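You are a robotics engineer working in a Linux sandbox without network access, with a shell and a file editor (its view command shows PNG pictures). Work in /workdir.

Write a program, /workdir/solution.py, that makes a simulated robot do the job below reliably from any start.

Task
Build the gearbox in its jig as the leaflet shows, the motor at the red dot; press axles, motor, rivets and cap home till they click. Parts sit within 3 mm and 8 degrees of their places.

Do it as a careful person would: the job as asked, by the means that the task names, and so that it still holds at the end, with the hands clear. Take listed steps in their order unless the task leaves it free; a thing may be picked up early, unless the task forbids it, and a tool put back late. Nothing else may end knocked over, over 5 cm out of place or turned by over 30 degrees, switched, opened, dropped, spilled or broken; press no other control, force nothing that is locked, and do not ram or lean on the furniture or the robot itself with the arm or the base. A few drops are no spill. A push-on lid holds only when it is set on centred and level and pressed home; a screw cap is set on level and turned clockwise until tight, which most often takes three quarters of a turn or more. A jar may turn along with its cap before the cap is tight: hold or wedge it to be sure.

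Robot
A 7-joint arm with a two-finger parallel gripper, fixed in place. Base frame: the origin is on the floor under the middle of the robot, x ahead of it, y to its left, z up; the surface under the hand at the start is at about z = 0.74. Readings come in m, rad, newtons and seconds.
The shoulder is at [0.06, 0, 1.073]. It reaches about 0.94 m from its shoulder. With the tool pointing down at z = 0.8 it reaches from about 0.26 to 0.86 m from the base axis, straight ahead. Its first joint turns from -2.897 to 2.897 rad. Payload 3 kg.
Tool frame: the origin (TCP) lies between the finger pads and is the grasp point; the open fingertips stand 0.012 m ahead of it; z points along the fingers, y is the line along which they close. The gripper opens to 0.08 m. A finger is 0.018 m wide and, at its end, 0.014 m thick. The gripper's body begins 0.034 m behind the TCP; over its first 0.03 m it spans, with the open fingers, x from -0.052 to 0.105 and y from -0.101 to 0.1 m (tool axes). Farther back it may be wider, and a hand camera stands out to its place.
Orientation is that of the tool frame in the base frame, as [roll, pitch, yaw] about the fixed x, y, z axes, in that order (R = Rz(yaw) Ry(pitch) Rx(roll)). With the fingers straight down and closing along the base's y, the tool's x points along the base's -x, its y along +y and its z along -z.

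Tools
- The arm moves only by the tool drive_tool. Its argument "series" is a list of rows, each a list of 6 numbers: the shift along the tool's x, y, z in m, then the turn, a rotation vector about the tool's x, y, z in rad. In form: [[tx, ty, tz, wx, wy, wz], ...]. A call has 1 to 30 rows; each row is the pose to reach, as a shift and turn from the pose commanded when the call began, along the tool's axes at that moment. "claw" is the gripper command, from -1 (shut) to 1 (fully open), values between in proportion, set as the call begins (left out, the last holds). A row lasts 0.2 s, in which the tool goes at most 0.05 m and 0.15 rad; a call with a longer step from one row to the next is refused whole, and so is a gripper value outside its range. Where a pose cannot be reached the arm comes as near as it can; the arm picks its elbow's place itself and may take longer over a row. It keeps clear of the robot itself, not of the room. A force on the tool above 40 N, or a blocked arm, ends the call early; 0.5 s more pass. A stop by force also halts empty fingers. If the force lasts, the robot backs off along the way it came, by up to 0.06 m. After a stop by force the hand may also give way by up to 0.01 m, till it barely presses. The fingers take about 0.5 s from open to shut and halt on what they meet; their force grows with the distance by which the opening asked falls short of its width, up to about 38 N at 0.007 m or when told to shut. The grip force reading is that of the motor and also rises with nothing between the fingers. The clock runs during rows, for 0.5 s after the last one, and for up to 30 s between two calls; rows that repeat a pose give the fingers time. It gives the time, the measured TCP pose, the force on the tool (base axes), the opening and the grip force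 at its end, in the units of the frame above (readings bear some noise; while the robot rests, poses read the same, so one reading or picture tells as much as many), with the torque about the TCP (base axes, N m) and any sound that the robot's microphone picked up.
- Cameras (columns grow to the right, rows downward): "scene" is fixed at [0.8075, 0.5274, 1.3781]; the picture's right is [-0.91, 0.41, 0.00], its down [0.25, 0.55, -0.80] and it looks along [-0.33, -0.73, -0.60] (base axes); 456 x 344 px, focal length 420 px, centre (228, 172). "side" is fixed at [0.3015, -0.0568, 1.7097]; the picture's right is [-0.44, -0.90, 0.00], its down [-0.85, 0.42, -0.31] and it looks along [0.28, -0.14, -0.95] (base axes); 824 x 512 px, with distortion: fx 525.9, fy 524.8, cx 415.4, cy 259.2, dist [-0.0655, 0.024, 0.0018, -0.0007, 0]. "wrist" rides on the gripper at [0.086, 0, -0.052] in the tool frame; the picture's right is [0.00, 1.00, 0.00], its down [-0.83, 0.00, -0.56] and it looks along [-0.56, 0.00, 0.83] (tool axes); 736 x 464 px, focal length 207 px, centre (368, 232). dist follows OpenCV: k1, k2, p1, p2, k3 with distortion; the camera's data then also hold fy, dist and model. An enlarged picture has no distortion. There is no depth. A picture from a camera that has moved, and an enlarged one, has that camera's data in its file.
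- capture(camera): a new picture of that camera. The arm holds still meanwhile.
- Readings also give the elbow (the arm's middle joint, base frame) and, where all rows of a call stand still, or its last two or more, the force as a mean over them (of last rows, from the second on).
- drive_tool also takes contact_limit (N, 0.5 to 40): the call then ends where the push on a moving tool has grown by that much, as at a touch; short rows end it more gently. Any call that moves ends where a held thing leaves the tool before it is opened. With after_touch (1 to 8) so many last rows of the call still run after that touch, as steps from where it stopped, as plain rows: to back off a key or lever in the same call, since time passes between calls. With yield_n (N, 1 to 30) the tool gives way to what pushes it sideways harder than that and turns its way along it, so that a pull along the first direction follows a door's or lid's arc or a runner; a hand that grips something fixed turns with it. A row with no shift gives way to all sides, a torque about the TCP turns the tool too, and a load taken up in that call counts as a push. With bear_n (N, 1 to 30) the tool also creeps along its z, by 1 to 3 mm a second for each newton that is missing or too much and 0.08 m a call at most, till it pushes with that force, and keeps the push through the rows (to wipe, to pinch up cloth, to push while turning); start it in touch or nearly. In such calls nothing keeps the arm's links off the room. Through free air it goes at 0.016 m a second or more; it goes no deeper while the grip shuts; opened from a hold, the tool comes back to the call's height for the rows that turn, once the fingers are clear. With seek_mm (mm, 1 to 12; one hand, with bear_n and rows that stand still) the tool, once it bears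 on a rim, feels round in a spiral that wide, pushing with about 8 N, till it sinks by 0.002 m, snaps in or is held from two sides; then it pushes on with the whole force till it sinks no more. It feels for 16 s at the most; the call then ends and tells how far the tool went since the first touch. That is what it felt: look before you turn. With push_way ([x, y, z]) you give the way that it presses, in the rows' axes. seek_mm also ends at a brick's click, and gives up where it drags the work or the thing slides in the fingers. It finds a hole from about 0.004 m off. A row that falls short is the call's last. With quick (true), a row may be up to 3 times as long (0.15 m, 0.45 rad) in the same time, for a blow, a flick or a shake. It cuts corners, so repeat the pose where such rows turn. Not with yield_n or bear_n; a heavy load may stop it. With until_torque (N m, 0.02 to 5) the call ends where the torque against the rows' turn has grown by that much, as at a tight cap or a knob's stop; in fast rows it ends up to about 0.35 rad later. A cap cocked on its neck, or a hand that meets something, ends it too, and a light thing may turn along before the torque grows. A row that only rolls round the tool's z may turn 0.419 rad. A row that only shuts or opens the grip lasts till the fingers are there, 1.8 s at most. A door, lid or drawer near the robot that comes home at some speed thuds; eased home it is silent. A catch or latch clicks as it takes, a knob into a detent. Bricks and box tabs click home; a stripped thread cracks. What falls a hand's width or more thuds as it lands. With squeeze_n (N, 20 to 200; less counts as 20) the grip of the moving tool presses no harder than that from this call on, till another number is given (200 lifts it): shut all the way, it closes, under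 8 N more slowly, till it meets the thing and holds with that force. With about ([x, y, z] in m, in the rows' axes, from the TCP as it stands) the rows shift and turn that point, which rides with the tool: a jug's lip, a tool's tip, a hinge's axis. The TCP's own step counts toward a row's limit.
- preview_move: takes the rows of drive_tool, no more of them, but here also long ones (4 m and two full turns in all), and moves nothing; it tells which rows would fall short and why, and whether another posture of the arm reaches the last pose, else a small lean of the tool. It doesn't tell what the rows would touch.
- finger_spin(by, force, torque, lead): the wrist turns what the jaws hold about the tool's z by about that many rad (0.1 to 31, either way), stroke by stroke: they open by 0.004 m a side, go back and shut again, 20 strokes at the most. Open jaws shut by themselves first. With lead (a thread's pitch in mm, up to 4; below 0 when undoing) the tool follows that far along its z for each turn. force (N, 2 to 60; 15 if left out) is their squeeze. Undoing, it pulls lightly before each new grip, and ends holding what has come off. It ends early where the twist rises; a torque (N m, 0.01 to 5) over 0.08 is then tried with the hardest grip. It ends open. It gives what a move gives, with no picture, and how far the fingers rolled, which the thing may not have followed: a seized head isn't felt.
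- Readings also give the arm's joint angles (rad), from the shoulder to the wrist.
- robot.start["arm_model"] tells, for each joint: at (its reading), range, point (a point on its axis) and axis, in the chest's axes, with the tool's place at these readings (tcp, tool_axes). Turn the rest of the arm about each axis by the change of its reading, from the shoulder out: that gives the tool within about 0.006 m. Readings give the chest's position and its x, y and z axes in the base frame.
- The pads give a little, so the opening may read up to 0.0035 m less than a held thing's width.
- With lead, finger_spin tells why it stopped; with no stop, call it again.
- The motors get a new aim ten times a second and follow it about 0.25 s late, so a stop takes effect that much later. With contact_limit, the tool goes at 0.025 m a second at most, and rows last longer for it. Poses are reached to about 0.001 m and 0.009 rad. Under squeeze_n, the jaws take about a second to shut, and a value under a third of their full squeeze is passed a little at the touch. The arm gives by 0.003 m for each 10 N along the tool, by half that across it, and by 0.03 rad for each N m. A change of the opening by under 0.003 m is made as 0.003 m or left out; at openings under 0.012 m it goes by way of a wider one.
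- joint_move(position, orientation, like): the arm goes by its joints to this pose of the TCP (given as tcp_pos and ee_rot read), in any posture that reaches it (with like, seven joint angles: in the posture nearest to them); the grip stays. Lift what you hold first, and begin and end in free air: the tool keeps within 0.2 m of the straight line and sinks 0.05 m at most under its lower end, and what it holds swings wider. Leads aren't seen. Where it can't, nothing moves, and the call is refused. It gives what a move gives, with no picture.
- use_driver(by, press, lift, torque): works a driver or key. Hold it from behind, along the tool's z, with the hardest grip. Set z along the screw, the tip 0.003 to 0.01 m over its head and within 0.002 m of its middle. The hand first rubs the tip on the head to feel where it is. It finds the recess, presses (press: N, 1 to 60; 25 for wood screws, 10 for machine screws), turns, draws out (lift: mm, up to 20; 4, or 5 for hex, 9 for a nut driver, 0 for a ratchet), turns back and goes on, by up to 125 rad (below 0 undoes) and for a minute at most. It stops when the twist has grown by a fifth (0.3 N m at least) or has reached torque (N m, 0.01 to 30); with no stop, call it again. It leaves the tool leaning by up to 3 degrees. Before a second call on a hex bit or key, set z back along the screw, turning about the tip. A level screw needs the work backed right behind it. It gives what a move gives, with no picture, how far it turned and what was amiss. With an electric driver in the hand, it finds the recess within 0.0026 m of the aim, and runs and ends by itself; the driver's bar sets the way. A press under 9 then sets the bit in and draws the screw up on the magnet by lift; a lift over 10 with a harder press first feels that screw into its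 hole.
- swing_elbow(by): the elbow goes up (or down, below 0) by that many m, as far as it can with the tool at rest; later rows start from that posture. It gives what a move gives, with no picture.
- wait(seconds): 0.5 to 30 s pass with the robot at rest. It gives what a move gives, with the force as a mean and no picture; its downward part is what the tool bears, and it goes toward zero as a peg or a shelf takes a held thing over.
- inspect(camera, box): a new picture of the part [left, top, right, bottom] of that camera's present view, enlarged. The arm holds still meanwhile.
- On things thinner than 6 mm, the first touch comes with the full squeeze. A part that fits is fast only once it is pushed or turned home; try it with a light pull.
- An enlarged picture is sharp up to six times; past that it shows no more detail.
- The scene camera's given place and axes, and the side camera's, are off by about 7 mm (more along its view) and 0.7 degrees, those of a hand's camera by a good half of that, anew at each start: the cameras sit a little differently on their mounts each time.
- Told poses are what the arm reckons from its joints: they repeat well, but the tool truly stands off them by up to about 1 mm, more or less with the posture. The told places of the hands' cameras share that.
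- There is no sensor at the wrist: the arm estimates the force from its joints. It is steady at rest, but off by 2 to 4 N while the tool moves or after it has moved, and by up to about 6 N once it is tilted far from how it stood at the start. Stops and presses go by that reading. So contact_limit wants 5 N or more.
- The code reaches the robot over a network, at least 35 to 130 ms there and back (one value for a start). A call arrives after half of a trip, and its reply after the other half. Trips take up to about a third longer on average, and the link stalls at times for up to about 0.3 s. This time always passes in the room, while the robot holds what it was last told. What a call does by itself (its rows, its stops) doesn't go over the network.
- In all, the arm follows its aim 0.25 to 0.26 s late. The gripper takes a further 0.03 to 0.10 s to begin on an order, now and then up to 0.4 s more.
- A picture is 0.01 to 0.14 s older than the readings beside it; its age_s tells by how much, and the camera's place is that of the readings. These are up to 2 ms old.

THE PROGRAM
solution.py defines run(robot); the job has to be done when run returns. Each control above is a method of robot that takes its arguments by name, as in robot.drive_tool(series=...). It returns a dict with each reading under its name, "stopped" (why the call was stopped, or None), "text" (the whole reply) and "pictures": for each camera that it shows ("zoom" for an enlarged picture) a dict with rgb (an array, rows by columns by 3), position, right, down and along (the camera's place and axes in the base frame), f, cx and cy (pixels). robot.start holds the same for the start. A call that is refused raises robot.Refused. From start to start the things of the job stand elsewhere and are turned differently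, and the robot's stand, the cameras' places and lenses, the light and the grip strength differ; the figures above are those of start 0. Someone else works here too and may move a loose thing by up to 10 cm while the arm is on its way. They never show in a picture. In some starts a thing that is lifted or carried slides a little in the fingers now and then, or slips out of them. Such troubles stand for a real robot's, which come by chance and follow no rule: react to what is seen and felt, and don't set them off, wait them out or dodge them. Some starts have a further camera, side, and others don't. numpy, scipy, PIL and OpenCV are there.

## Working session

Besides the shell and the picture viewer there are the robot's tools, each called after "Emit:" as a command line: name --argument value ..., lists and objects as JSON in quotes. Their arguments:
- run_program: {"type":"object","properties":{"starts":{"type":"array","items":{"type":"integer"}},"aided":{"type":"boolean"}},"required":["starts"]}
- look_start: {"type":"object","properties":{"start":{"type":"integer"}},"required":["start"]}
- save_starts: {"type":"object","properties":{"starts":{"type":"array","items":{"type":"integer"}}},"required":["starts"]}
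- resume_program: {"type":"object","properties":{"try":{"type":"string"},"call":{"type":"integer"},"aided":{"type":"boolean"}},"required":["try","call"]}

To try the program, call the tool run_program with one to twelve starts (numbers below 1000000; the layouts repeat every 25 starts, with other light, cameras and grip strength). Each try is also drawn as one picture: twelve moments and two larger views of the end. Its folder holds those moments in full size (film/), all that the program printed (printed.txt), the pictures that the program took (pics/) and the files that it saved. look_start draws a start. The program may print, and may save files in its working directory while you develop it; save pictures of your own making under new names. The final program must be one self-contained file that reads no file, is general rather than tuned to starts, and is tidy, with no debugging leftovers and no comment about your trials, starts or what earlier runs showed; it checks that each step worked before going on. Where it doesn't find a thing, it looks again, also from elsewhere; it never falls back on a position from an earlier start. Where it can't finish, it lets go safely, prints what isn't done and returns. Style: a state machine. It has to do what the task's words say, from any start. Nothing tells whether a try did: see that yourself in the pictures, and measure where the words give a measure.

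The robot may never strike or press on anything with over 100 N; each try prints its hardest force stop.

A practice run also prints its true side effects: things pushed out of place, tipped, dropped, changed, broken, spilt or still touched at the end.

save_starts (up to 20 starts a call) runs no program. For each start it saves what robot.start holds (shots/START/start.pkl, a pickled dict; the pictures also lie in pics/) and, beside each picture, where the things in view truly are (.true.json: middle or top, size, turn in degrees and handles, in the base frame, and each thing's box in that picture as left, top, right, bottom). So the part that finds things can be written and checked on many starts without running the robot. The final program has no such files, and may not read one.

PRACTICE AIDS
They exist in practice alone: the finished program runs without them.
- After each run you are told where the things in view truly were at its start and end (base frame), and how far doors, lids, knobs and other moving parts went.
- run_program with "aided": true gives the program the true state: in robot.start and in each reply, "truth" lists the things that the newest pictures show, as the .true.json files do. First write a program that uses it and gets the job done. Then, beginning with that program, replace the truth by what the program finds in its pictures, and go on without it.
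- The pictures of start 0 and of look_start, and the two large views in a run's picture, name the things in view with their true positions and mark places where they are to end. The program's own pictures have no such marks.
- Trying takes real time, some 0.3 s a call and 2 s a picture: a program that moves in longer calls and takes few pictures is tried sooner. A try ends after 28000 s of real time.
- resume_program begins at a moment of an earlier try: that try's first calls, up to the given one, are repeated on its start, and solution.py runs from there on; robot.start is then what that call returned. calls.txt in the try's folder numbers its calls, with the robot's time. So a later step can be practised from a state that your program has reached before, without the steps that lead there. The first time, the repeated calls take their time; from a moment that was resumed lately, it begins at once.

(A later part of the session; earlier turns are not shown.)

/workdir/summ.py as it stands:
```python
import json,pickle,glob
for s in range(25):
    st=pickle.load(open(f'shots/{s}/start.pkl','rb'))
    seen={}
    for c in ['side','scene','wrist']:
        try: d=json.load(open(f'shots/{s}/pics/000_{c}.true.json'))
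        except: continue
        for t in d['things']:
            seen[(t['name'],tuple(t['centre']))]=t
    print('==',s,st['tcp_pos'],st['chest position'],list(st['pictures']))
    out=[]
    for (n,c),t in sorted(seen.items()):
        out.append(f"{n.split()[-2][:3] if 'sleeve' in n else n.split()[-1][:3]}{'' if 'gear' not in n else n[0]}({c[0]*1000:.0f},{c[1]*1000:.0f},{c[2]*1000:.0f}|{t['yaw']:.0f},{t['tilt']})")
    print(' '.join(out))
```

View /workdir/runs/005_start0/w0.png

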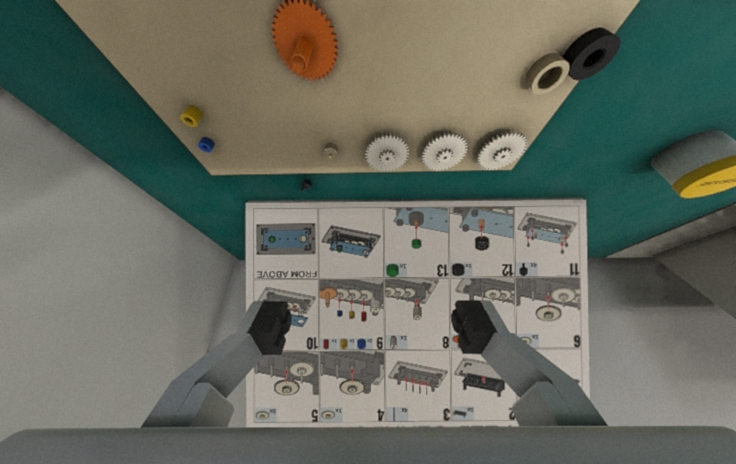

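View /workdir/runs/005_start0/s1.png

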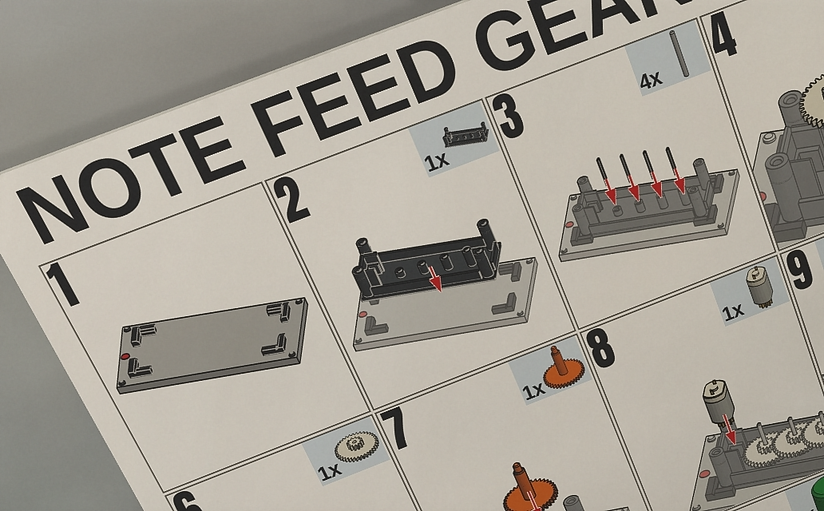

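```bash
cd /workdir; cat > solution.py <<'E'
import numpy as np, cv2
from scipy.spatial.transform import Rotation as Rot
def save(n, r, k='zoom', flip=False):
    p = r['pictures'].get(k)
    im=p['rgb'][:,:,::-1]
    if flip: im=im[::-1,::-1]
    cv2.imwrite(n+'.png', im)
def run(robot):
    R = Rot.from_euler('y',-25,degrees=True)*Rot.from_euler('xyz',[np.pi,0,np.pi])
    r = robot.joint_move(position=[0.74,-0.22,0.90], orientation=list(R.as_euler('xyz')))
    save('a', robot.inspect(camera='wrist', box=[380,200,590,285]),flip=True)
    save('b', robot.inspect(camera='wrist', box=[250,200,390,285]),flip=True)
    save('c', robot.inspect(camera='wrist', box=[300,275,450,355]),flip=True)
    save('d', robot.inspect(camera='side', box=[300,0,440,86]))
    save('e', robot.inspect(camera='side', box=[210,70,350,156]))
E
```

```text
(no output)
```

Emit:
run_program --starts '[0]'

```text
start 0: the program ran to its end; ended at 3 s after 6 calls; force stops 0; side effects: none; picture: runs/006_start0/film.png
truly, at the start (base frame, m): grey gear case middle [0.498, -0.107, 0.757], turned 71.0 degrees; white gear middle [0.76, -0.104, 0.758], turned -89.0 degrees; white gear middle [0.761, -0.154, 0.758], turned -89.0 degrees; white gear middle [0.762, -0.204, 0.758], turned -89.0 degrees; orange output gear middle [0.688, -0.258, 0.762], turned -163.0 degrees; long red sleeve middle [0.619, -0.008, 0.756], turned -57.0 degrees; middle yellow sleeve middle [0.729, -0.353, 0.752], turned -143.0 degrees; short blue sleeve middle [0.755, -0.36, 0.75], turned -95.0 degrees; blue top plate middle [0.569, -0.345, 0.75], turned -91.0 degrees; black feed roller middle [0.693, -0.087, 0.752], turned -121.0 degrees; small motor middle [0.643, -0.067, 0.751], turned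 91.0 degrees; black push rivet middle [0.493, -0.217, 0.745], turned -80.0 degrees; black push rivet middle [0.812, -0.291, 0.745], turned -42.0 degrees; black push rivet middle [0.586, -0.424, 0.745], turned -89.0 degrees; black push rivet middle [0.407, -0.381, 0.745], turned -155.0 degrees; green shaft cap middle [0.643, -0.383, 0.75], turned -6.0 degrees
truly, at the end (base frame, m): grey gear case middle [0.498, -0.107, 0.757], turned 71.0 degrees; white gear middle [0.76, -0.104, 0.758], turned -89.0 degrees; white gear middle [0.761, -0.154, 0.758], turned -89.0 degrees; white gear middle [0.762, -0.204, 0.758], turned -89.0 degrees; orange output gear middle [0.688, -0.258, 0.762], turned -163.0 degrees; long red sleeve middle [0.619, -0.008, 0.756], turned -57.0 degrees; middle yellow sleeve middle [0.729, -0.353, 0.752], turned -143.0 degrees; short blue sleeve middle [0.755, -0.36, 0.75], turned -95.0 degrees; blue top plate middle [0.569, -0.345, 0.75], turned -91.0 degrees; black feed roller middle [0.693, -0.087, 0.752], turned -121.0 degrees; small motor middle [0.643, -0.067, 0.751], turned 91.0 degrees; black push rivet middle [0.493, -0.217, 0.745], turned -80.0 degrees; black push rivet middle [0.812, -0.291, 0.745], turned -42.0 degrees; black push rivet middle [0.586, -0.424, 0.745], turned -89.0 degrees; black push rivet middle [0.407, -0.381, 0.745], turned -155.0 degrees; green shaft cap middle [0.643, -0.383, 0.75], turned -6.0 degrees
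```

```bash
cd /workdir; cat > mont.py <<'E'
import sys,cv2,numpy as np
# usage: mont.py out cols width files...
out,cols,w=sys.argv[1],int(sys.argv[2]),int(sys.argv[3])
ims=[cv2.imread(f) for f in sys.argv[4:]]
ims=[cv2.resize(i,(w,int(round(i.shape[0]*w/i.shape[1]))),interpolation=cv2.INTER_AREA) for i in ims]
h=max(i.shape[0] for i in ims)
rows=(len(ims)+cols-1)//cols
M=np.zeros((rows*h,cols*w,3),np.uint8)
import os
for k,i in enumerate(ims):
    r,c=divmod(k,cols); M[r*h:r*h+i.shape[0],c*w:(c+1)*w]=i
    cv2.putText(M,os.path.basename(sys.argv[4+k])[:-4][:30],(c*w+3,r*h+12),0,0.4,(255,0,255),1)
cv2.imwrite(out,M)
E
d=$(ls -d runs/*|tail -1); python3 mont.py m.png 2 736 $d/{a,b,c,d}.png
```

```text
(no output)
```

View /workdir/m.png

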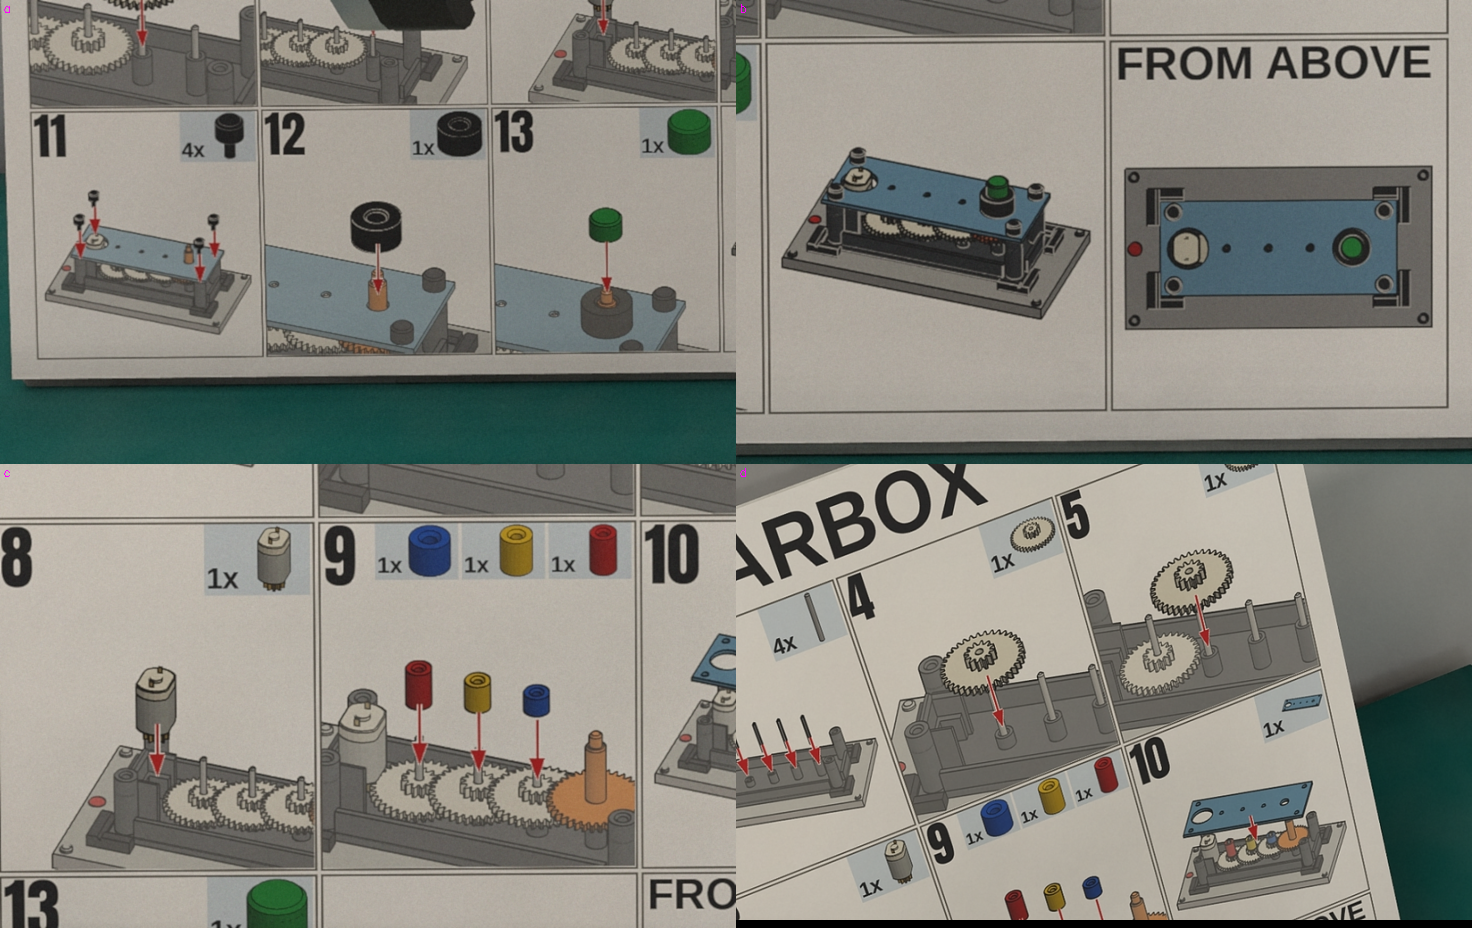

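```bash
cd /workdir; for s in 1 2 3 4 10 20; do cp shots/$s/pics/000_side.png /tmp/s$s.png; done; python3 mont.py m.png 2 824 /tmp/s{1,2,3,4,10,20}.png; python3 - <<'E'
import json
for s in range(25):
    a=json.load(open(f'/workdir/shots/{s}/pics/000_scene.json'));b=json.load(open(f'/workdir/shots/{s}/pics/000_side.json'));w=json.load(open(f'/workdir/shots/{s}/pics/000_wrist.json'))
    print(s,a['position'],a['along'],a['f'],'|',b['position'],b['f'],'|',w['f'],w.get('dist'))
E
```

```text
0 [0.8075, 0.5274, 1.3781] [-0.3283, -0.7265, -0.6037] 420.4 | [0.3015, -0.0568, 1.7097] 525.9 | 207.1 None
1 [-0.0424, 0.7196, 1.3733] [0.6399, -0.4672, -0.6101] 413.2 | [0.4962, 0.1471, 1.7502] 467.3 | 207.1 None
2 [0.4415, 0.0414, 1.5508] [-0.1499, -0.5803, -0.8005] 445.5 | [-0.1348, -0.2788, 1.9872] 648.2 | 207.1 None
3 [0.003, 0.6071, 1.5896] [0.5629, -0.2663, -0.7824] 471.1 | [0.29, 0.0581, 1.7253] 548.1 | 207.1 None
4 [-0.0275, 0.5843, 1.5461] [0.6393, -0.187, -0.7459] 429.0 | [0.4379, 0.2074, 1.7855] 469.1 | 207.1 None
5 [-0.029, 0.519, 1.5288] [0.5973, -0.2153, -0.7726] 422.9 | [0.2591, 0.1616, 2.0462] 648.2 | 207.1 None
6 [0.187, 0.5904, 1.3434] [0.3582, -0.7618, -0.5398] 449.3 | [0.367, -0.2896, 1.7342] 585.3 | 207.1 None
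7 [0.3199, 0.5569, 1.409] [0.227, -0.7588, -0.6104] 459.3 | [0.3954, -0.0966, 1.7922] 556.7 | 207.1 None
8 [0.4243, 0.5182, 1.5038] [0.0798, -0.673, -0.7353] 410.6 | [0.3034, -0.063, 1.7564] 650.0 | 207.1 None
9 [0.1051, 0.3893, 1.5285] [0.4501, -0.5367, -0.7137] 443.0 | [0.3851, -0.0962, 1.7665] 524.9 | 207.1 None
10 [-0.1563, 0.4777, 1.4089] [0.7686, -0.173, -0.6159] 469.9 | [0.4873, -0.0146, 1.7312] 526.1 | 207.1 None
11 [0.0129, 0.4859, 1.3962] [0.5498, -0.6052, -0.5757] 467.3 | [0.4, 0.0145, 1.7909] 573.8 | 207.1 None
12 [0.349, 0.6564, 1.4062] [0.3014, -0.7323, -0.6106] 472.6 | [0.2218, 0.0635, 1.725] 568.2 | 207.1 None
13 [0.1877, 0.5984, 1.3371] [0.4107, -0.7305, -0.5456] 472.6 | [0.4182, 0.1596, 1.7428] 594.2 | 207.1 None
14 [0.0336, 0.3824, 1.3345] [0.5424, -0.6346, -0.5505] 472.6 | [0.3729, -0.3467, 1.7585] 576.1 | 207.1 None
15 [-0.046, 0.5941, 1.4503] [0.6678, -0.2685, -0.6943] 408.2 | [0.4952, 0.2053, 1.7085] 491.2 | 207.1 None
16 [0.2934, 0.3748, 1.5628] [0.2706, -0.5759, -0.7715] 455.4 | [0.4211, -0.1752, 1.785] 648.2 | 207.1 None
17 [0.209, 0.5747, 1.4493] [0.3221, -0.7235, -0.6106] 471.2 | [0.1482, 0.2395, 2.0767] 648.2 | 207.1 None
18 [0.0453, 0.5959, 1.6155] [0.5066, -0.1765, -0.8439] 447.9 | [0.4541, 0.1333, 1.7225] 507.6 | 207.1 None
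19 [0.1863, 0.5969, 1.5091] [0.3219, -0.6807, -0.658] 450.8 | [0.7564, 0.0331, 1.8065] 519.7 | 207.1 None
20 [-0.5899, 0.81, 1.8111] [0.6212, -0.197, -0.7585] 472.6 | [0.0288, 0.3285, 1.7479] 576.1 | 207.1 None
21 [0.6723, 0.5606, 1.5442] [-0.1821, -0.6183, -0.7646] 415.6 | [0.3924, 0.0742, 1.7937] 546.4 | 207.1 None
22 [-0.06, 0.7635, 1.3621] [0.636, -0.5101, -0.5791] 386.0 | [0.249, 0.0211, 2.06] 648.2 | 207.1 None
23 [0.1153, 0.4998, 1.4468] [0.4774, -0.6196, -0.6231] 472.6 | [0.6884, -0.1969, 1.7801] 584.8 | 207.1 None
24 [0.2386, 0.351, 1.4451] [0.353, -0.6628, -0.6604] 470.6 | [0.1796, -0.1179, 2.0625] 648.2 | 207.1 None
```

View /workdir/m.png

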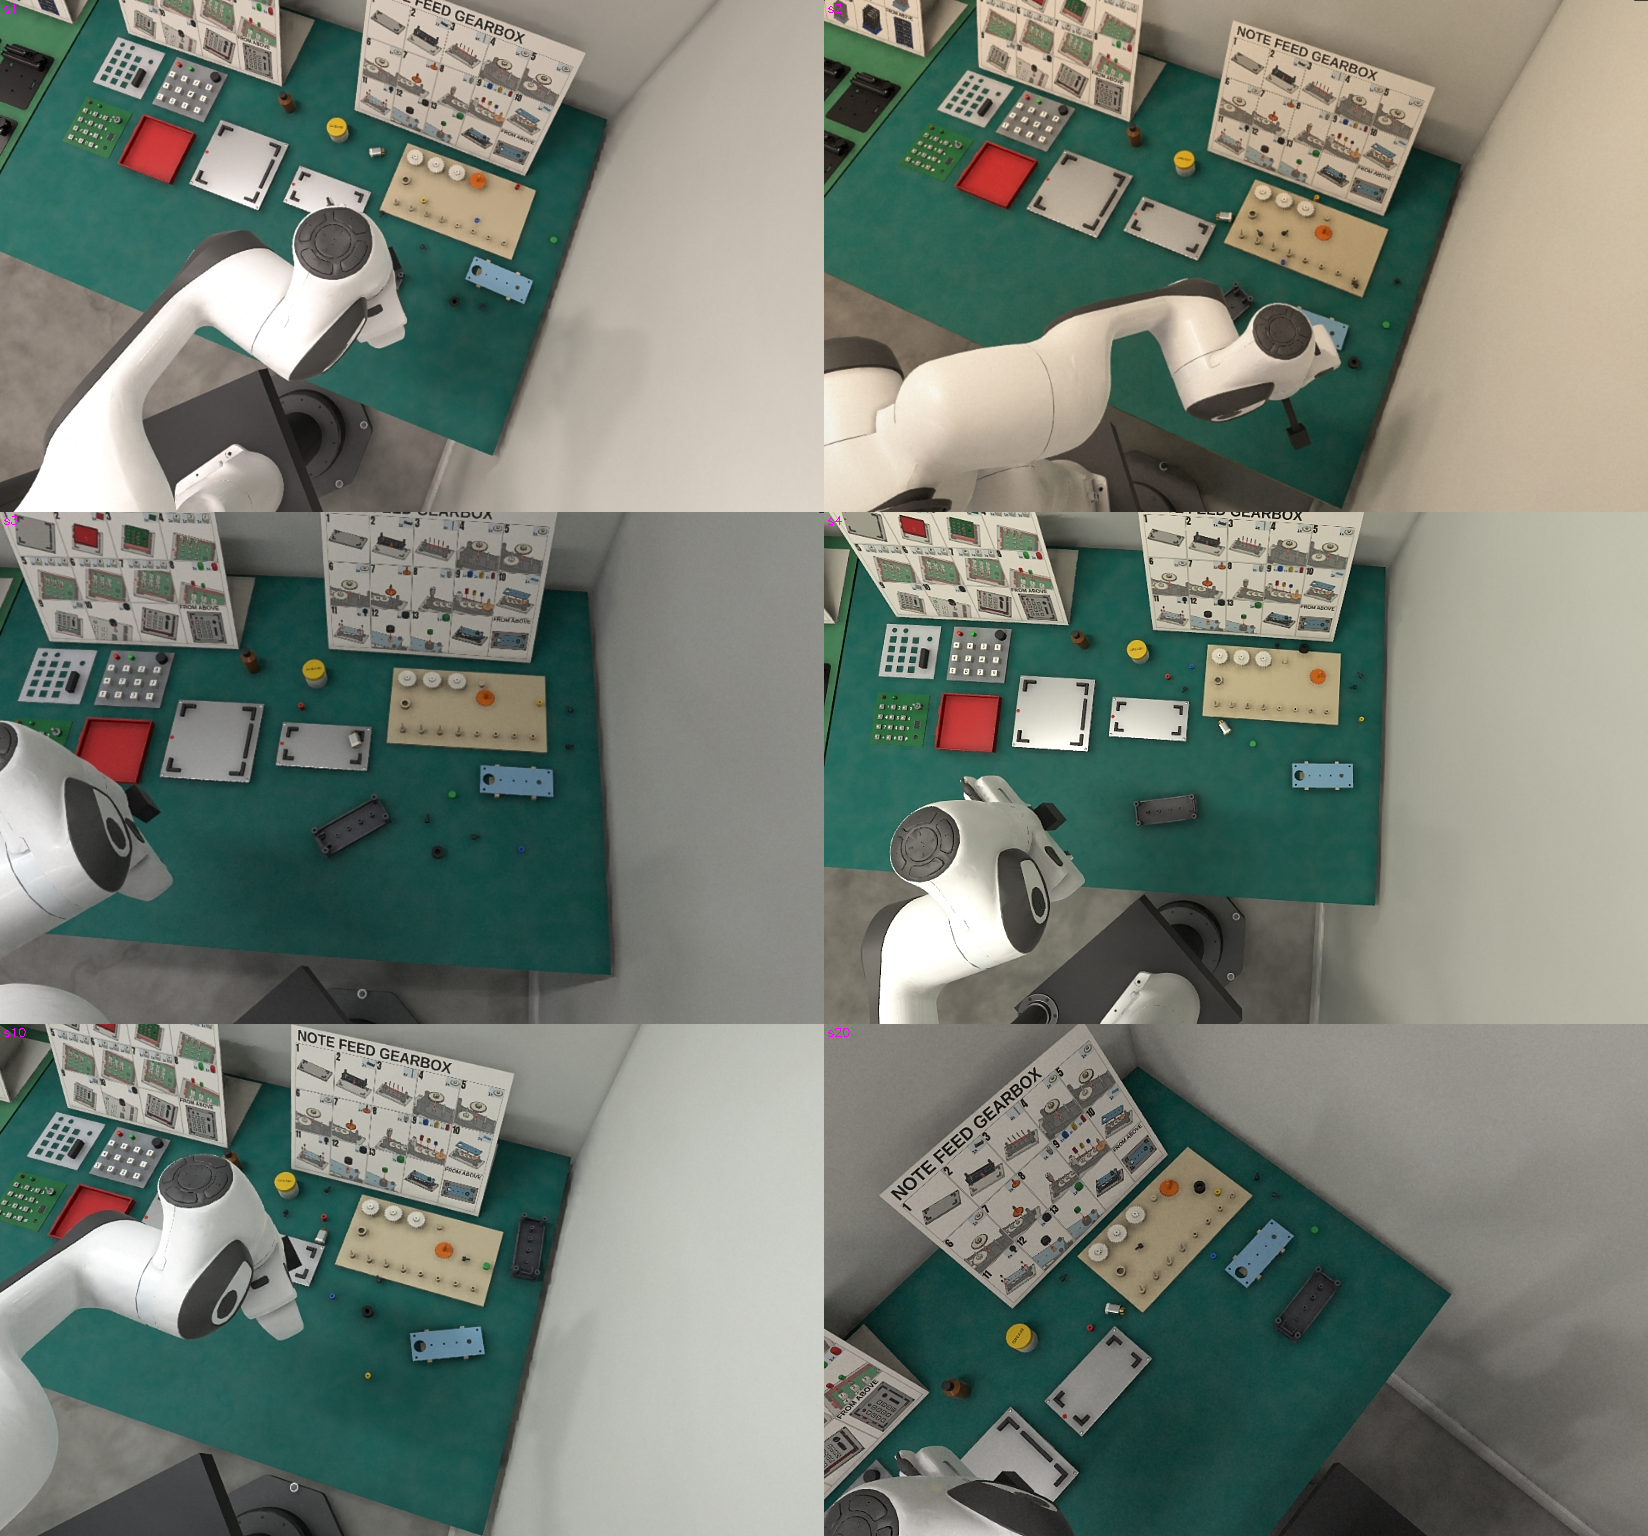

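```bash
mkdir -p /workdir/dev; cd /workdir
cat > dev/dl.py <<'E'
import numpy as np, cv2, pickle
from scipy.spatial.transform import Rotation as Rot
def T_of(p,R):
    T=np.eye(4);T[:3,:3]=R;T[:3,3]=p;return T
def rv(v): return Rot.from_rotvec(v).as_matrix()
def meas(r): return T_of(r['tcp_pos'],Rot.from_euler('xyz',r['ee_rot']).as_matrix())
DOWN=np.diag([-1.,1,-1])
def tool(p,yaw=0,tilt=0):
    "tilt>0: fingers lean toward own -x (camera goes... ) "
    return T_of(p,rv([0,0,np.radians(yaw)])@DOWN@rv([0,np.radians(tilt),0]))
class Bot:
    def __init__(s,robot):
        s.r=robot;s.last=robot.start;s.cmd=meas(robot.start);s.log=[]
    def rows(s,T,step=0.045,astep=0.14):
        D=np.linalg.inv(s.cmd)@T; w=Rot.from_matrix(D[:3,:3]).as_rotvec(); t=D[:3,3]
        n=int(max(1,np.ceil(np.linalg.norm(t)/step),np.ceil(np.linalg.norm(w)/astep)))
        return [list(np.r_[t,w]*(i+1)/n) for i in range(n)]
    def go(s,T,step=0.045,**k):
        rows=s.rows(T,step)
        if len(rows)>29:
            h=np.array(rows[len(rows)//2]); s.go(s.cmd@T_of(h[:3],rv(h[3:])),step,**k); return s.go(T,step,**k)
        r=s.r.drive_tool(series=rows,**k); s.last=r
        s.cmd=meas(r) if r['stopped'] else T.copy()
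        return r
    def fine(s,T,n=2,**k):
        r=s.go(T,**k)
        for i in range(n):
            E=np.linalg.inv(meas(r))@T
            if np.linalg.norm(E[:3,3])<0.00015 and Rot.from_matrix(E[:3,:3]).magnitude()<0.002: break
            r=s.go(s.cmd@E)
        return r
    def jm(s,T,**k):
        r=s.r.joint_move(position=list(T[:3,3]),orientation=list(Rot.from_matrix(T[:3,:3]).as_euler('xyz')),**k); s.last=r; s.cmd=T.copy(); return r
    def claw(s,gap,**k):
        r=s.r.drive_tool(series=[[0]*6],claw=float(np.clip(gap/0.04-1,-1,1)),**k); s.last=r; return r
    def keep(s,name,p):
        cv2.imwrite(name+'.png',p['rgb'][:,:,::-1])
        s.log.append(dict(name=name,pic=p,T=meas(s.last),gap=s.last['finger_gap'],q=s.last['joint angles']))
        return p
    def cap(s,name,cam='wrist'):
        return s.keep(name,s.r.capture(camera=cam)['pictures'][cam])
    def zoom(s,name,P,z=6,cam='wrist'):
        c=s.r.start['pictures'][cam]; H,W=c['rgb'].shape[:2]
        C=T_of(c['position'],np.c_[c['right'],c['down'],c['along']])
        if cam=='wrist': C=meas(s.last)@np.linalg.inv(meas(s.r.start))@C
        q=np.linalg.inv(C)@np.r_[P,1]; u=c['f']*q[0]/q[2]+c['cx']; v=c['f']*q[1]/q[2]+c['cy']
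        w,h=W/z/2,H/z/2; u=np.clip(u,w,W-w); v=np.clip(v,h,H-h)
        return s.keep(name,s.r.inspect(camera=cam,box=[float(u-w),float(v-h),float(u+w),float(v+h)])['pictures']['zoom'])
    def dump(s): pickle.dump(s.log,open('log.pkl','wb'))
def brief(r):
    return ' '.join(f"{k}={r[k]}" for k in r if k not in('text','pictures','elbow','chest position','chest axes',"joints allow a turn about the tool's z of",'truth'))
E
cat > solution.py <<'E'
import sys; sys.path.insert(0,'/workdir/dev')
from dl import *
def run(robot):
    b=Bot(robot)
    print(robot.start.get('truth'))
    b.go(tool([0.55,0.0,1.0]))
    for i,(yaw,tilt) in enumerate([(0,0),(60,0),(-60,0)]):
        T=tool([0.55,0.0,1.0],yaw,tilt); print(brief(b.go(T)))
        b.zoom(f'h{i}_scene',T[:3,3]+[0,0,0.08],3,'scene')
    T=tool([0.5,-0.05,1.15],0,-75); print(brief(b.go(T)))
    b.zoom(f'h3_scene',T[:3,3]+[-0.08,0,0.0],2.5,'scene')
    b.zoom(f'h3_side',T[:3,3]+[-0.08,0,0.0],2,'side')
    b.go(tool([0.55,-0.1,0.9]))
    for nm,P in [('case',[0.498,-0.107,0.757]),('motor',[0.643,-0.067,0.751]),('rivet',[0.493,-0.217,0.745]),('plate',[0.569,-0.345,0.75]),('out',[0.688,-0.258,0.762]),('axle',[0.647,-0.141,0.762]),('roller',[0.693,-0.087,0.752]),('cap',[0.643,-0.383,0.75]),('gear',[0.761,-0.154,0.758])]:
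        P=np.array(P); z={'case':1.6,'plate':1.6}.get(nm,5)
        b.go(tool([P[0]+0.07,P[1],0.82])) if nm!='gear' else b.go(tool([P[0]+0.02,P[1],0.82]))
        b.zoom(nm+'_top',P,z)
        b.go(tool([P[0]-0.015,P[1],0.80]))
        b.zoom(nm+'_obl',P,z if z>2 else 2.4)
        b.go(tool([P[0]-0.015,P[1],0.82]))
    b.dump()
E
```

```text
(no output)
```

Emit:
run_program --starts '[0]' --aided true

```text
start 0: the program ran to its end; ended at 51 s after 56 calls; force stops 0; side effects: none; picture: runs/007_start0/film.png
truly, at the start (base frame, m): grey gear case middle [0.498, -0.107, 0.757], turned 71.0 degrees; white gear middle [0.76, -0.104, 0.758], turned -89.0 degrees; white gear middle [0.761, -0.154, 0.758], turned -89.0 degrees; white gear middle [0.762, -0.204, 0.758], turned -89.0 degrees; orange output gear middle [0.688, -0.258, 0.762], turned -163.0 degrees; long red sleeve middle [0.619, -0.008, 0.756], turned -57.0 degrees; middle yellow sleeve middle [0.729, -0.353, 0.752], turned -143.0 degrees; short blue sleeve middle [0.755, -0.36, 0.75], turned -95.0 degrees; blue top plate middle [0.569, -0.345, 0.75], turned -91.0 degrees; black feed roller middle [0.693, -0.087, 0.752], turned -121.0 degrees; small motor middle [0.643, -0.067, 0.751], turned 91.0 degrees; black push rivet middle [0.493, -0.217, 0.745], turned -80.0 degrees; black push rivet middle [0.812, -0.291, 0.745], turned -42.0 degrees; black push rivet middle [0.586, -0.424, 0.745], turned -89.0 degrees; black push rivet middle [0.407, -0.381, 0.745], turned -155.0 degrees; green shaft cap middle [0.643, -0.383, 0.75], turned -6.0 degrees
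truly, at the end (base frame, m): grey gear case middle [0.498, -0.107, 0.757], turned 71.0 degrees; white gear middle [0.76, -0.104, 0.758], turned -89.0 degrees; white gear middle [0.761, -0.154, 0.758], turned -89.0 degrees; white gear middle [0.762, -0.204, 0.758], turned -89.0 degrees; orange output gear middle [0.688, -0.258, 0.762], turned -163.0 degrees; long red sleeve middle [0.619, -0.008, 0.756], turned -57.0 degrees; middle yellow sleeve middle [0.729, -0.353, 0.752], turned -143.0 degrees; short blue sleeve middle [0.755, -0.36, 0.75], turned -95.0 degrees; blue top plate middle [0.569, -0.345, 0.75], turned -91.0 degrees; black feed roller middle [0.693, -0.087, 0.752], turned -121.0 degrees; steel axle middle [0.647, -0.105, 0.762], turned -89.0 degrees; steel axle middle [0.647, -0.141, 0.762], turned -89.0 degrees; steel axle middle [0.648, -0.177, 0.762], turned -89.0 degrees; steel axle middle [0.649, -0.213, 0.762], turned -89.0 degrees; small motor middle [0.643, -0.067, 0.751], turned 91.0 degrees; black push rivet middle [0.493, -0.217, 0.745], turned -80.0 degrees
top_z': [0.748, 0.764]}, {'name': 'middle yellow sleeve', 'centre': [0.729, -0.353, 0.752], 'size': [0.009, 0.009, 0.012], 'yaw': -143.0, 'tilt': 0, 'foot_top_z': [0.746, 0.758]}, {'name': 'short blue sleeve', 'centre': [0.755, -0.36, 0.75], 'size': [0.009, 0.009, 0.008], 'yaw': -95.0, 'tilt': 0, 'foot_top_z': [0.746, 0.754]}, {'name': 'blue top plate', 'centre': [0.569, -0.345, 0.75], 'size': [0.136, 0.054, 0.003], 'yaw': -91.0, 'tilt': 0, 'foot_top_z': [0.749, 0.752]}, {'name': 'black feed roller', 'centre': [0.693, -0.087, 0.752], 'size': [0.021, 0.021, 0.012], 'yaw': -121.0, 'tilt': 0, 'foot_top_z': [0.746, 0.758]}, {'name': 'small motor', 'centre': [0.643, -0.067, 0.751], 'size':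 [0.015, 0.02, 0.032], 'yaw': 91.0, 'tilt': 73, 'foot_top_z': [0.737, 0.765]}, {'name': 'black push rivet', 'centre': [0.493, -0.217, 0.745], 'size': [0.01, 0.01, 0.016], 'yaw': -80.0, 'tilt': 90, 'foot_top_z': [0.74, 0.75]}, {'name': 'black push rivet', 'centre': [0.812, -0.291, 0.745], 'size': [0.01, 0.01, 0.016], 'yaw': -42.0, 'tilt': 90, 'foot_top_z': [0.74, 0.75]}, {'name': 'black push rivet', 'centre': [0.586, -0.424, 0.745], 'size': [0.01, 0.01, 0.016], 'yaw': -89.0, 'tilt': 90, 'foot_top_z': [0.739, 0.751]}, {'name': 'black push rivet', 'centre': [0.407, -0.381, 0.745], 'size': [0.01, 0.01, 0.016], 'yaw': -155.0, 'tilt': 90, 'foot_top_z': [0.74, 0.75]}, {'name': 'green shaft cap', 'centre': [0.643, -0.383, 0.75], 'size': [0.014, 0.014, 0.009], 'yaw': -6.0, 'tilt': 0, 'foot_top_z': [0.746, 0.755]}]
stopped=None time=4.1 tcp_pos=[0.5501, -0.0001, 0.9997] ee_rot=[-3.142, 0.002, -3.141] force=[-1.6, 1.2, 1.1] mean force=[-1.84, 0.77, 1.36] ft_torque=[-0.04, -0.25, 0.03] finger_gap=0.0799 finger_force=0.0 joint angles=[0.335, -0.086, -0.332, 2.361, -0.037, 0.86, 0.026]
stopped=None time=6.4 tcp_pos=[0.5499, -0.0006, 0.9999] ee_rot=[3.14, 0.0, -2.094] force=[-0.3, 0.9, -0.1] ft_torque=[-0.11, -0.18, -0.04] finger_gap=0.0799 finger_force=0.0 joint angles=[0.363, -0.086, -0.363, 2.36, -0.038, 0.862, -1.021]
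stopped=None time=10.0 tcp_pos=[0.5499, -0.0, 1.0004] ee_rot=[3.141, 0.006, 2.094] force=[-1.2, 0.3, 1.1] ft_torque=[0.09, -0.23, 0.12] finger_gap=0.0799 finger_force=0.1 joint angles=[0.244, -0.084, -0.243, 2.361, -0.031, 0.86, 1.072]
stopped=None time=15.1 tcp_pos=[0.4996, -0.0497, 1.1499] ee_rot=[-3.126, 1.309, -3.126] force=[-1.7, 2.0, 1.3] ft_torque=[-0.36, -0.05, 0.05] finger_gap=0.0799 finger_force=0.1 joint angles=[0.81, -1.161, -1.086, 2.758, -2.386, 0.454, 1.515]
```

```bash
cd /workdir; d=runs/007_start0; python3 mont.py m.png 3 520 $d/h{0,1,2,3}_scene.png $d/h3_side.png; python3 mont.py m2.png 2 736 $d/{case,plate,motor}_{top,obl}.png
```

```text
(no output)
```

View /workdir/m.png

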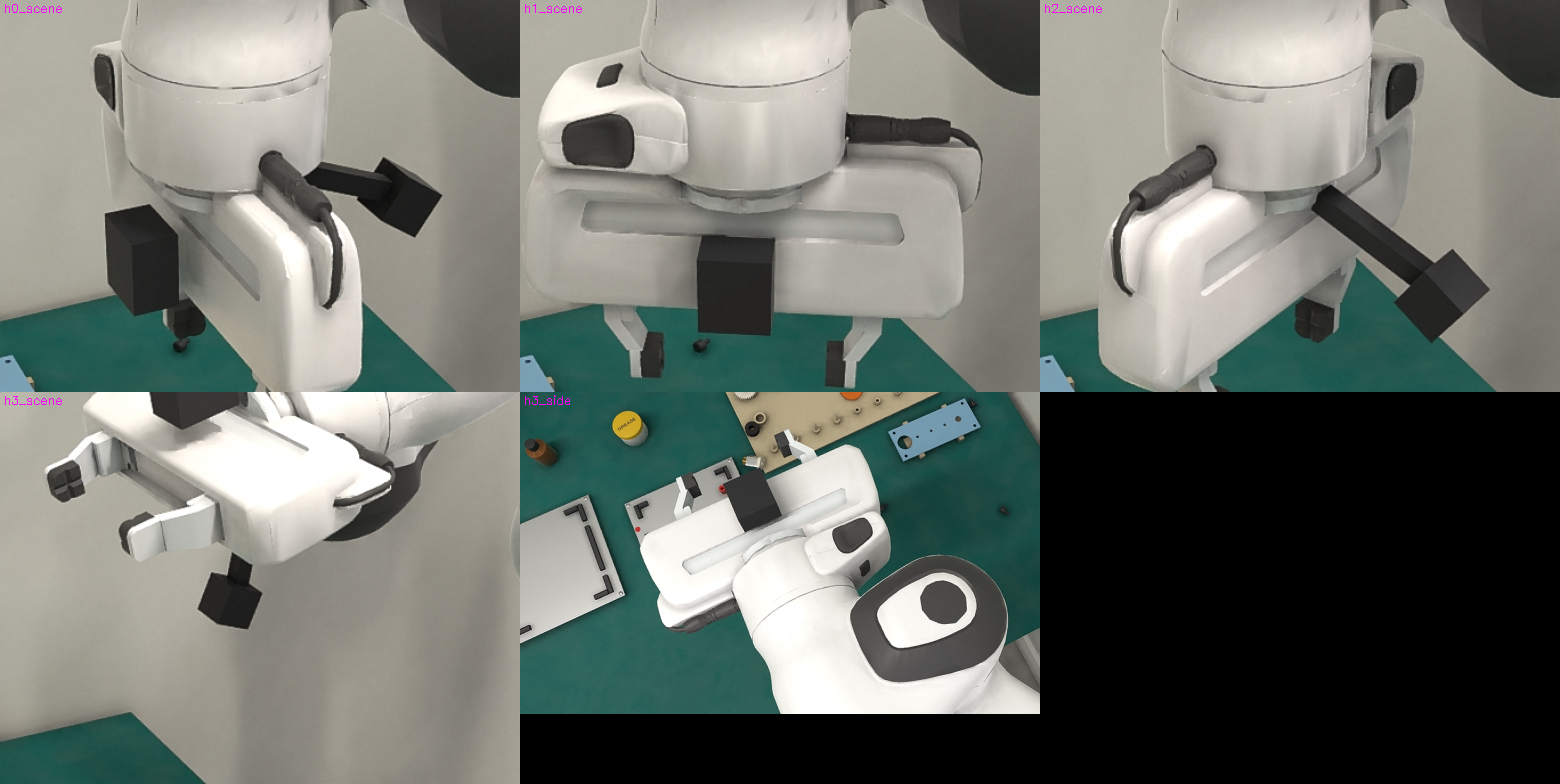

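View /workdir/m2.png

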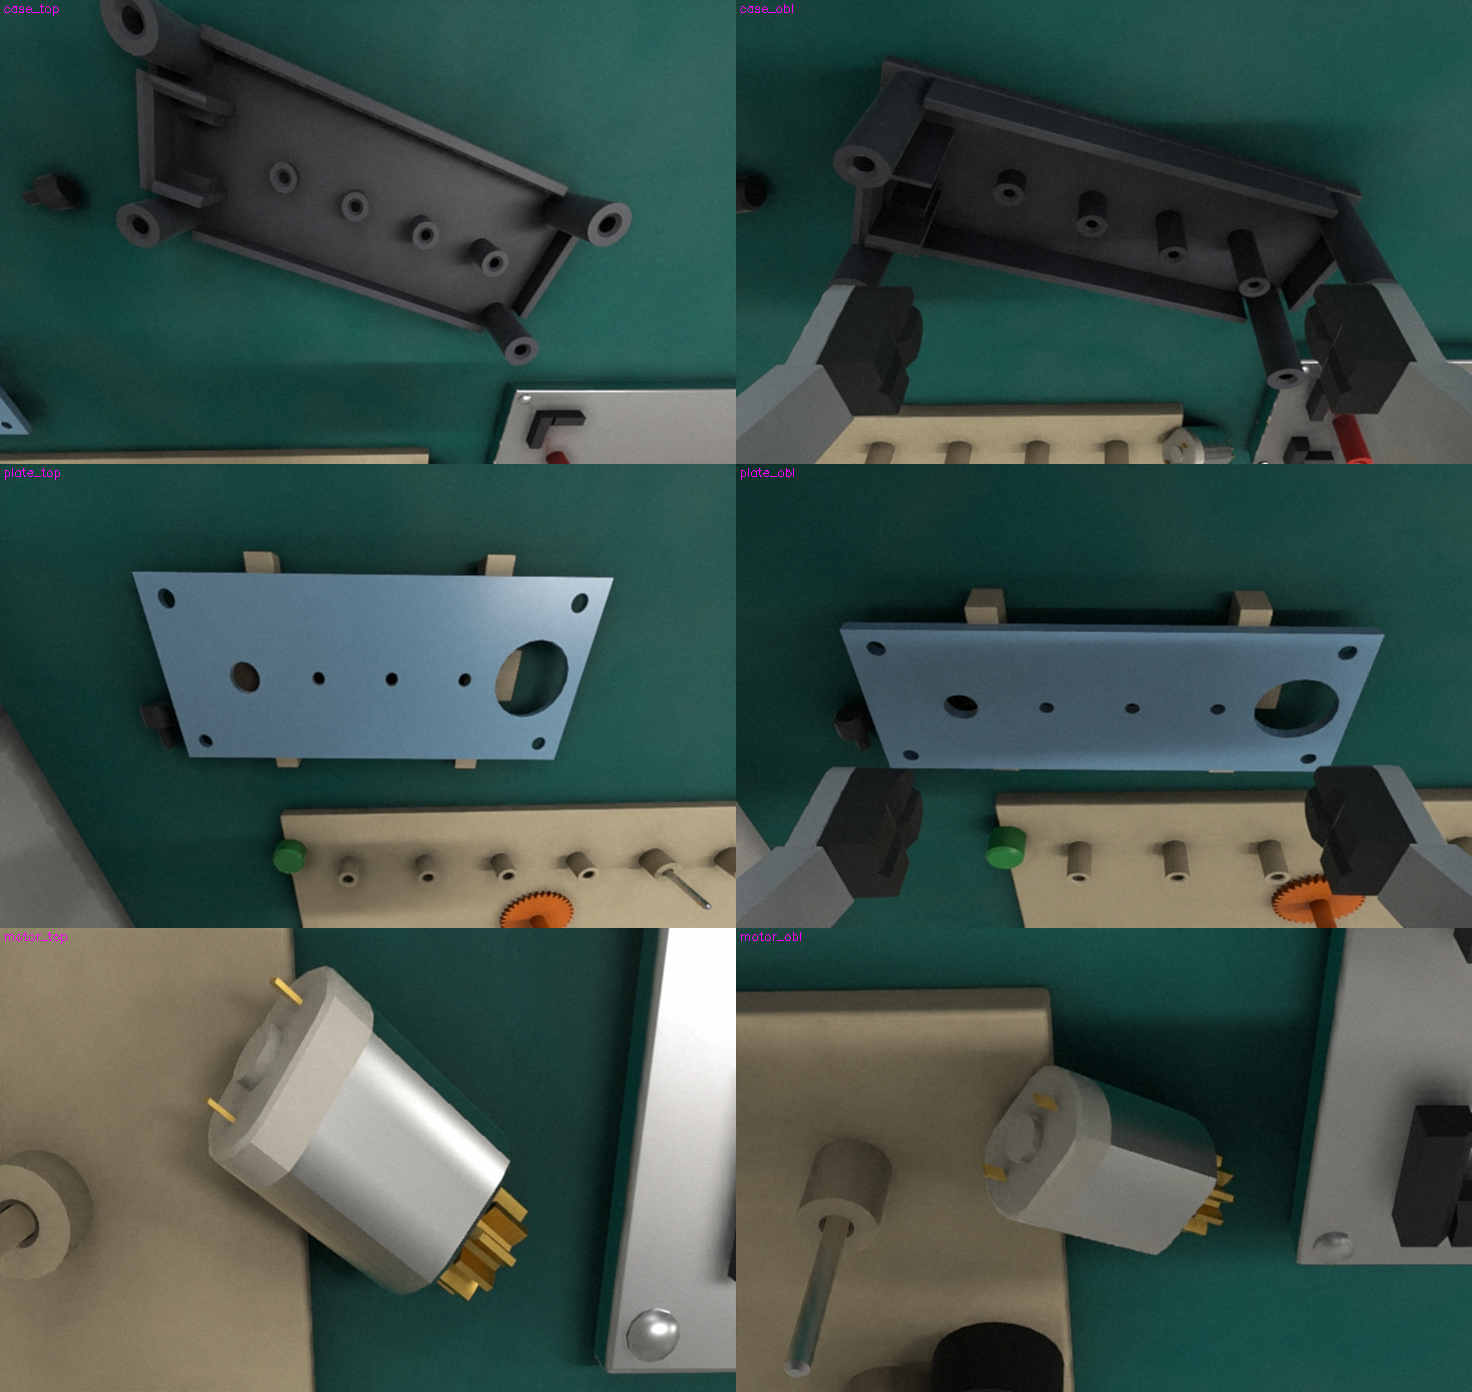

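```bash
cd /workdir; d=runs/007_start0; python3 mont.py m.png 3 540 $d/{rivet,out,axle,roller,cap,gear}_{top,obl}.png; head -c 1500 $d/printed.txt; grep -o "'name': 'steel axle'[^}]*" -r $d/printed.txt | head -2; cat $d/pics/010_zoom.json
```

```text
[{'name': 'grey gear case', 'centre': [0.498, -0.107, 0.757], 'size': [0.136, 0.054, 0.034], 'yaw': 71.0, 'tilt': 0, 'foot_top_z': [0.74, 0.774]}, {'name': 'white gear', 'centre': [0.76, -0.104, 0.758], 'size': [0.035, 0.035, 0.008], 'yaw': -89.0, 'tilt': 0, 'foot_top_z': [0.754, 0.761]}, {'name': 'white gear', 'centre': [0.761, -0.154, 0.758], 'size': [0.035, 0.035, 0.008], 'yaw': -89.0, 'tilt': 0, 'foot_top_z': [0.754, 0.761]}, {'name': 'white gear', 'centre': [0.762, -0.204, 0.758], 'size': [0.035, 0.035, 0.008], 'yaw': -89.0, 'tilt': 0, 'foot_top_z': [0.754, 0.761]}, {'name': 'orange output gear', 'centre': [0.688, -0.258, 0.762], 'size': [0.035, 0.035, 0.033], 'yaw': -163.0, 'tilt': 0, 'foot_top_z': [0.746, 0.779]}, {'name': 'long red sleeve', 'centre': [0.619, -0.008, 0.756], 'size': [0.009, 0.009, 0.016], 'yaw': -57.0, 'tilt': 0, 'foot_top_z': [0.748, 0.764]}, {'name': 'middle yellow sleeve', 'centre': [0.729, -0.353, 0.752], 'size': [0.009, 0.009, 0.012], 'yaw': -143.0, 'tilt': 0, 'foot_top_z': [0.746, 0.758]}, {'name': 'short blue sleeve', 'centre': [0.755, -0.36, 0.75], 'size': [0.009, 0.009, 0.008], 'yaw': -95.0, 'tilt': 0, 'foot_top_z': [0.746, 0.754]}, {'name': 'blue top plate', 'centre': [0.569, -0.345, 0.75], 'size': [0.136, 0.054, 0.003], 'yaw': -91.0, 'tilt': 0, 'foot_top_z': [0.749, 0.752]}, {'name': 'black feed roller', 'centre': [0.693, -0.087, 0.752], 'size': [0.021, 0.021, 0.012], 'yaw': -121.0, 'tilt': 0, 'foot_top_z': [0.746, 0.758]}, {'name': 'small mcat: runs/007_start0/pics/010_zoom.json: No such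 file or directory
```

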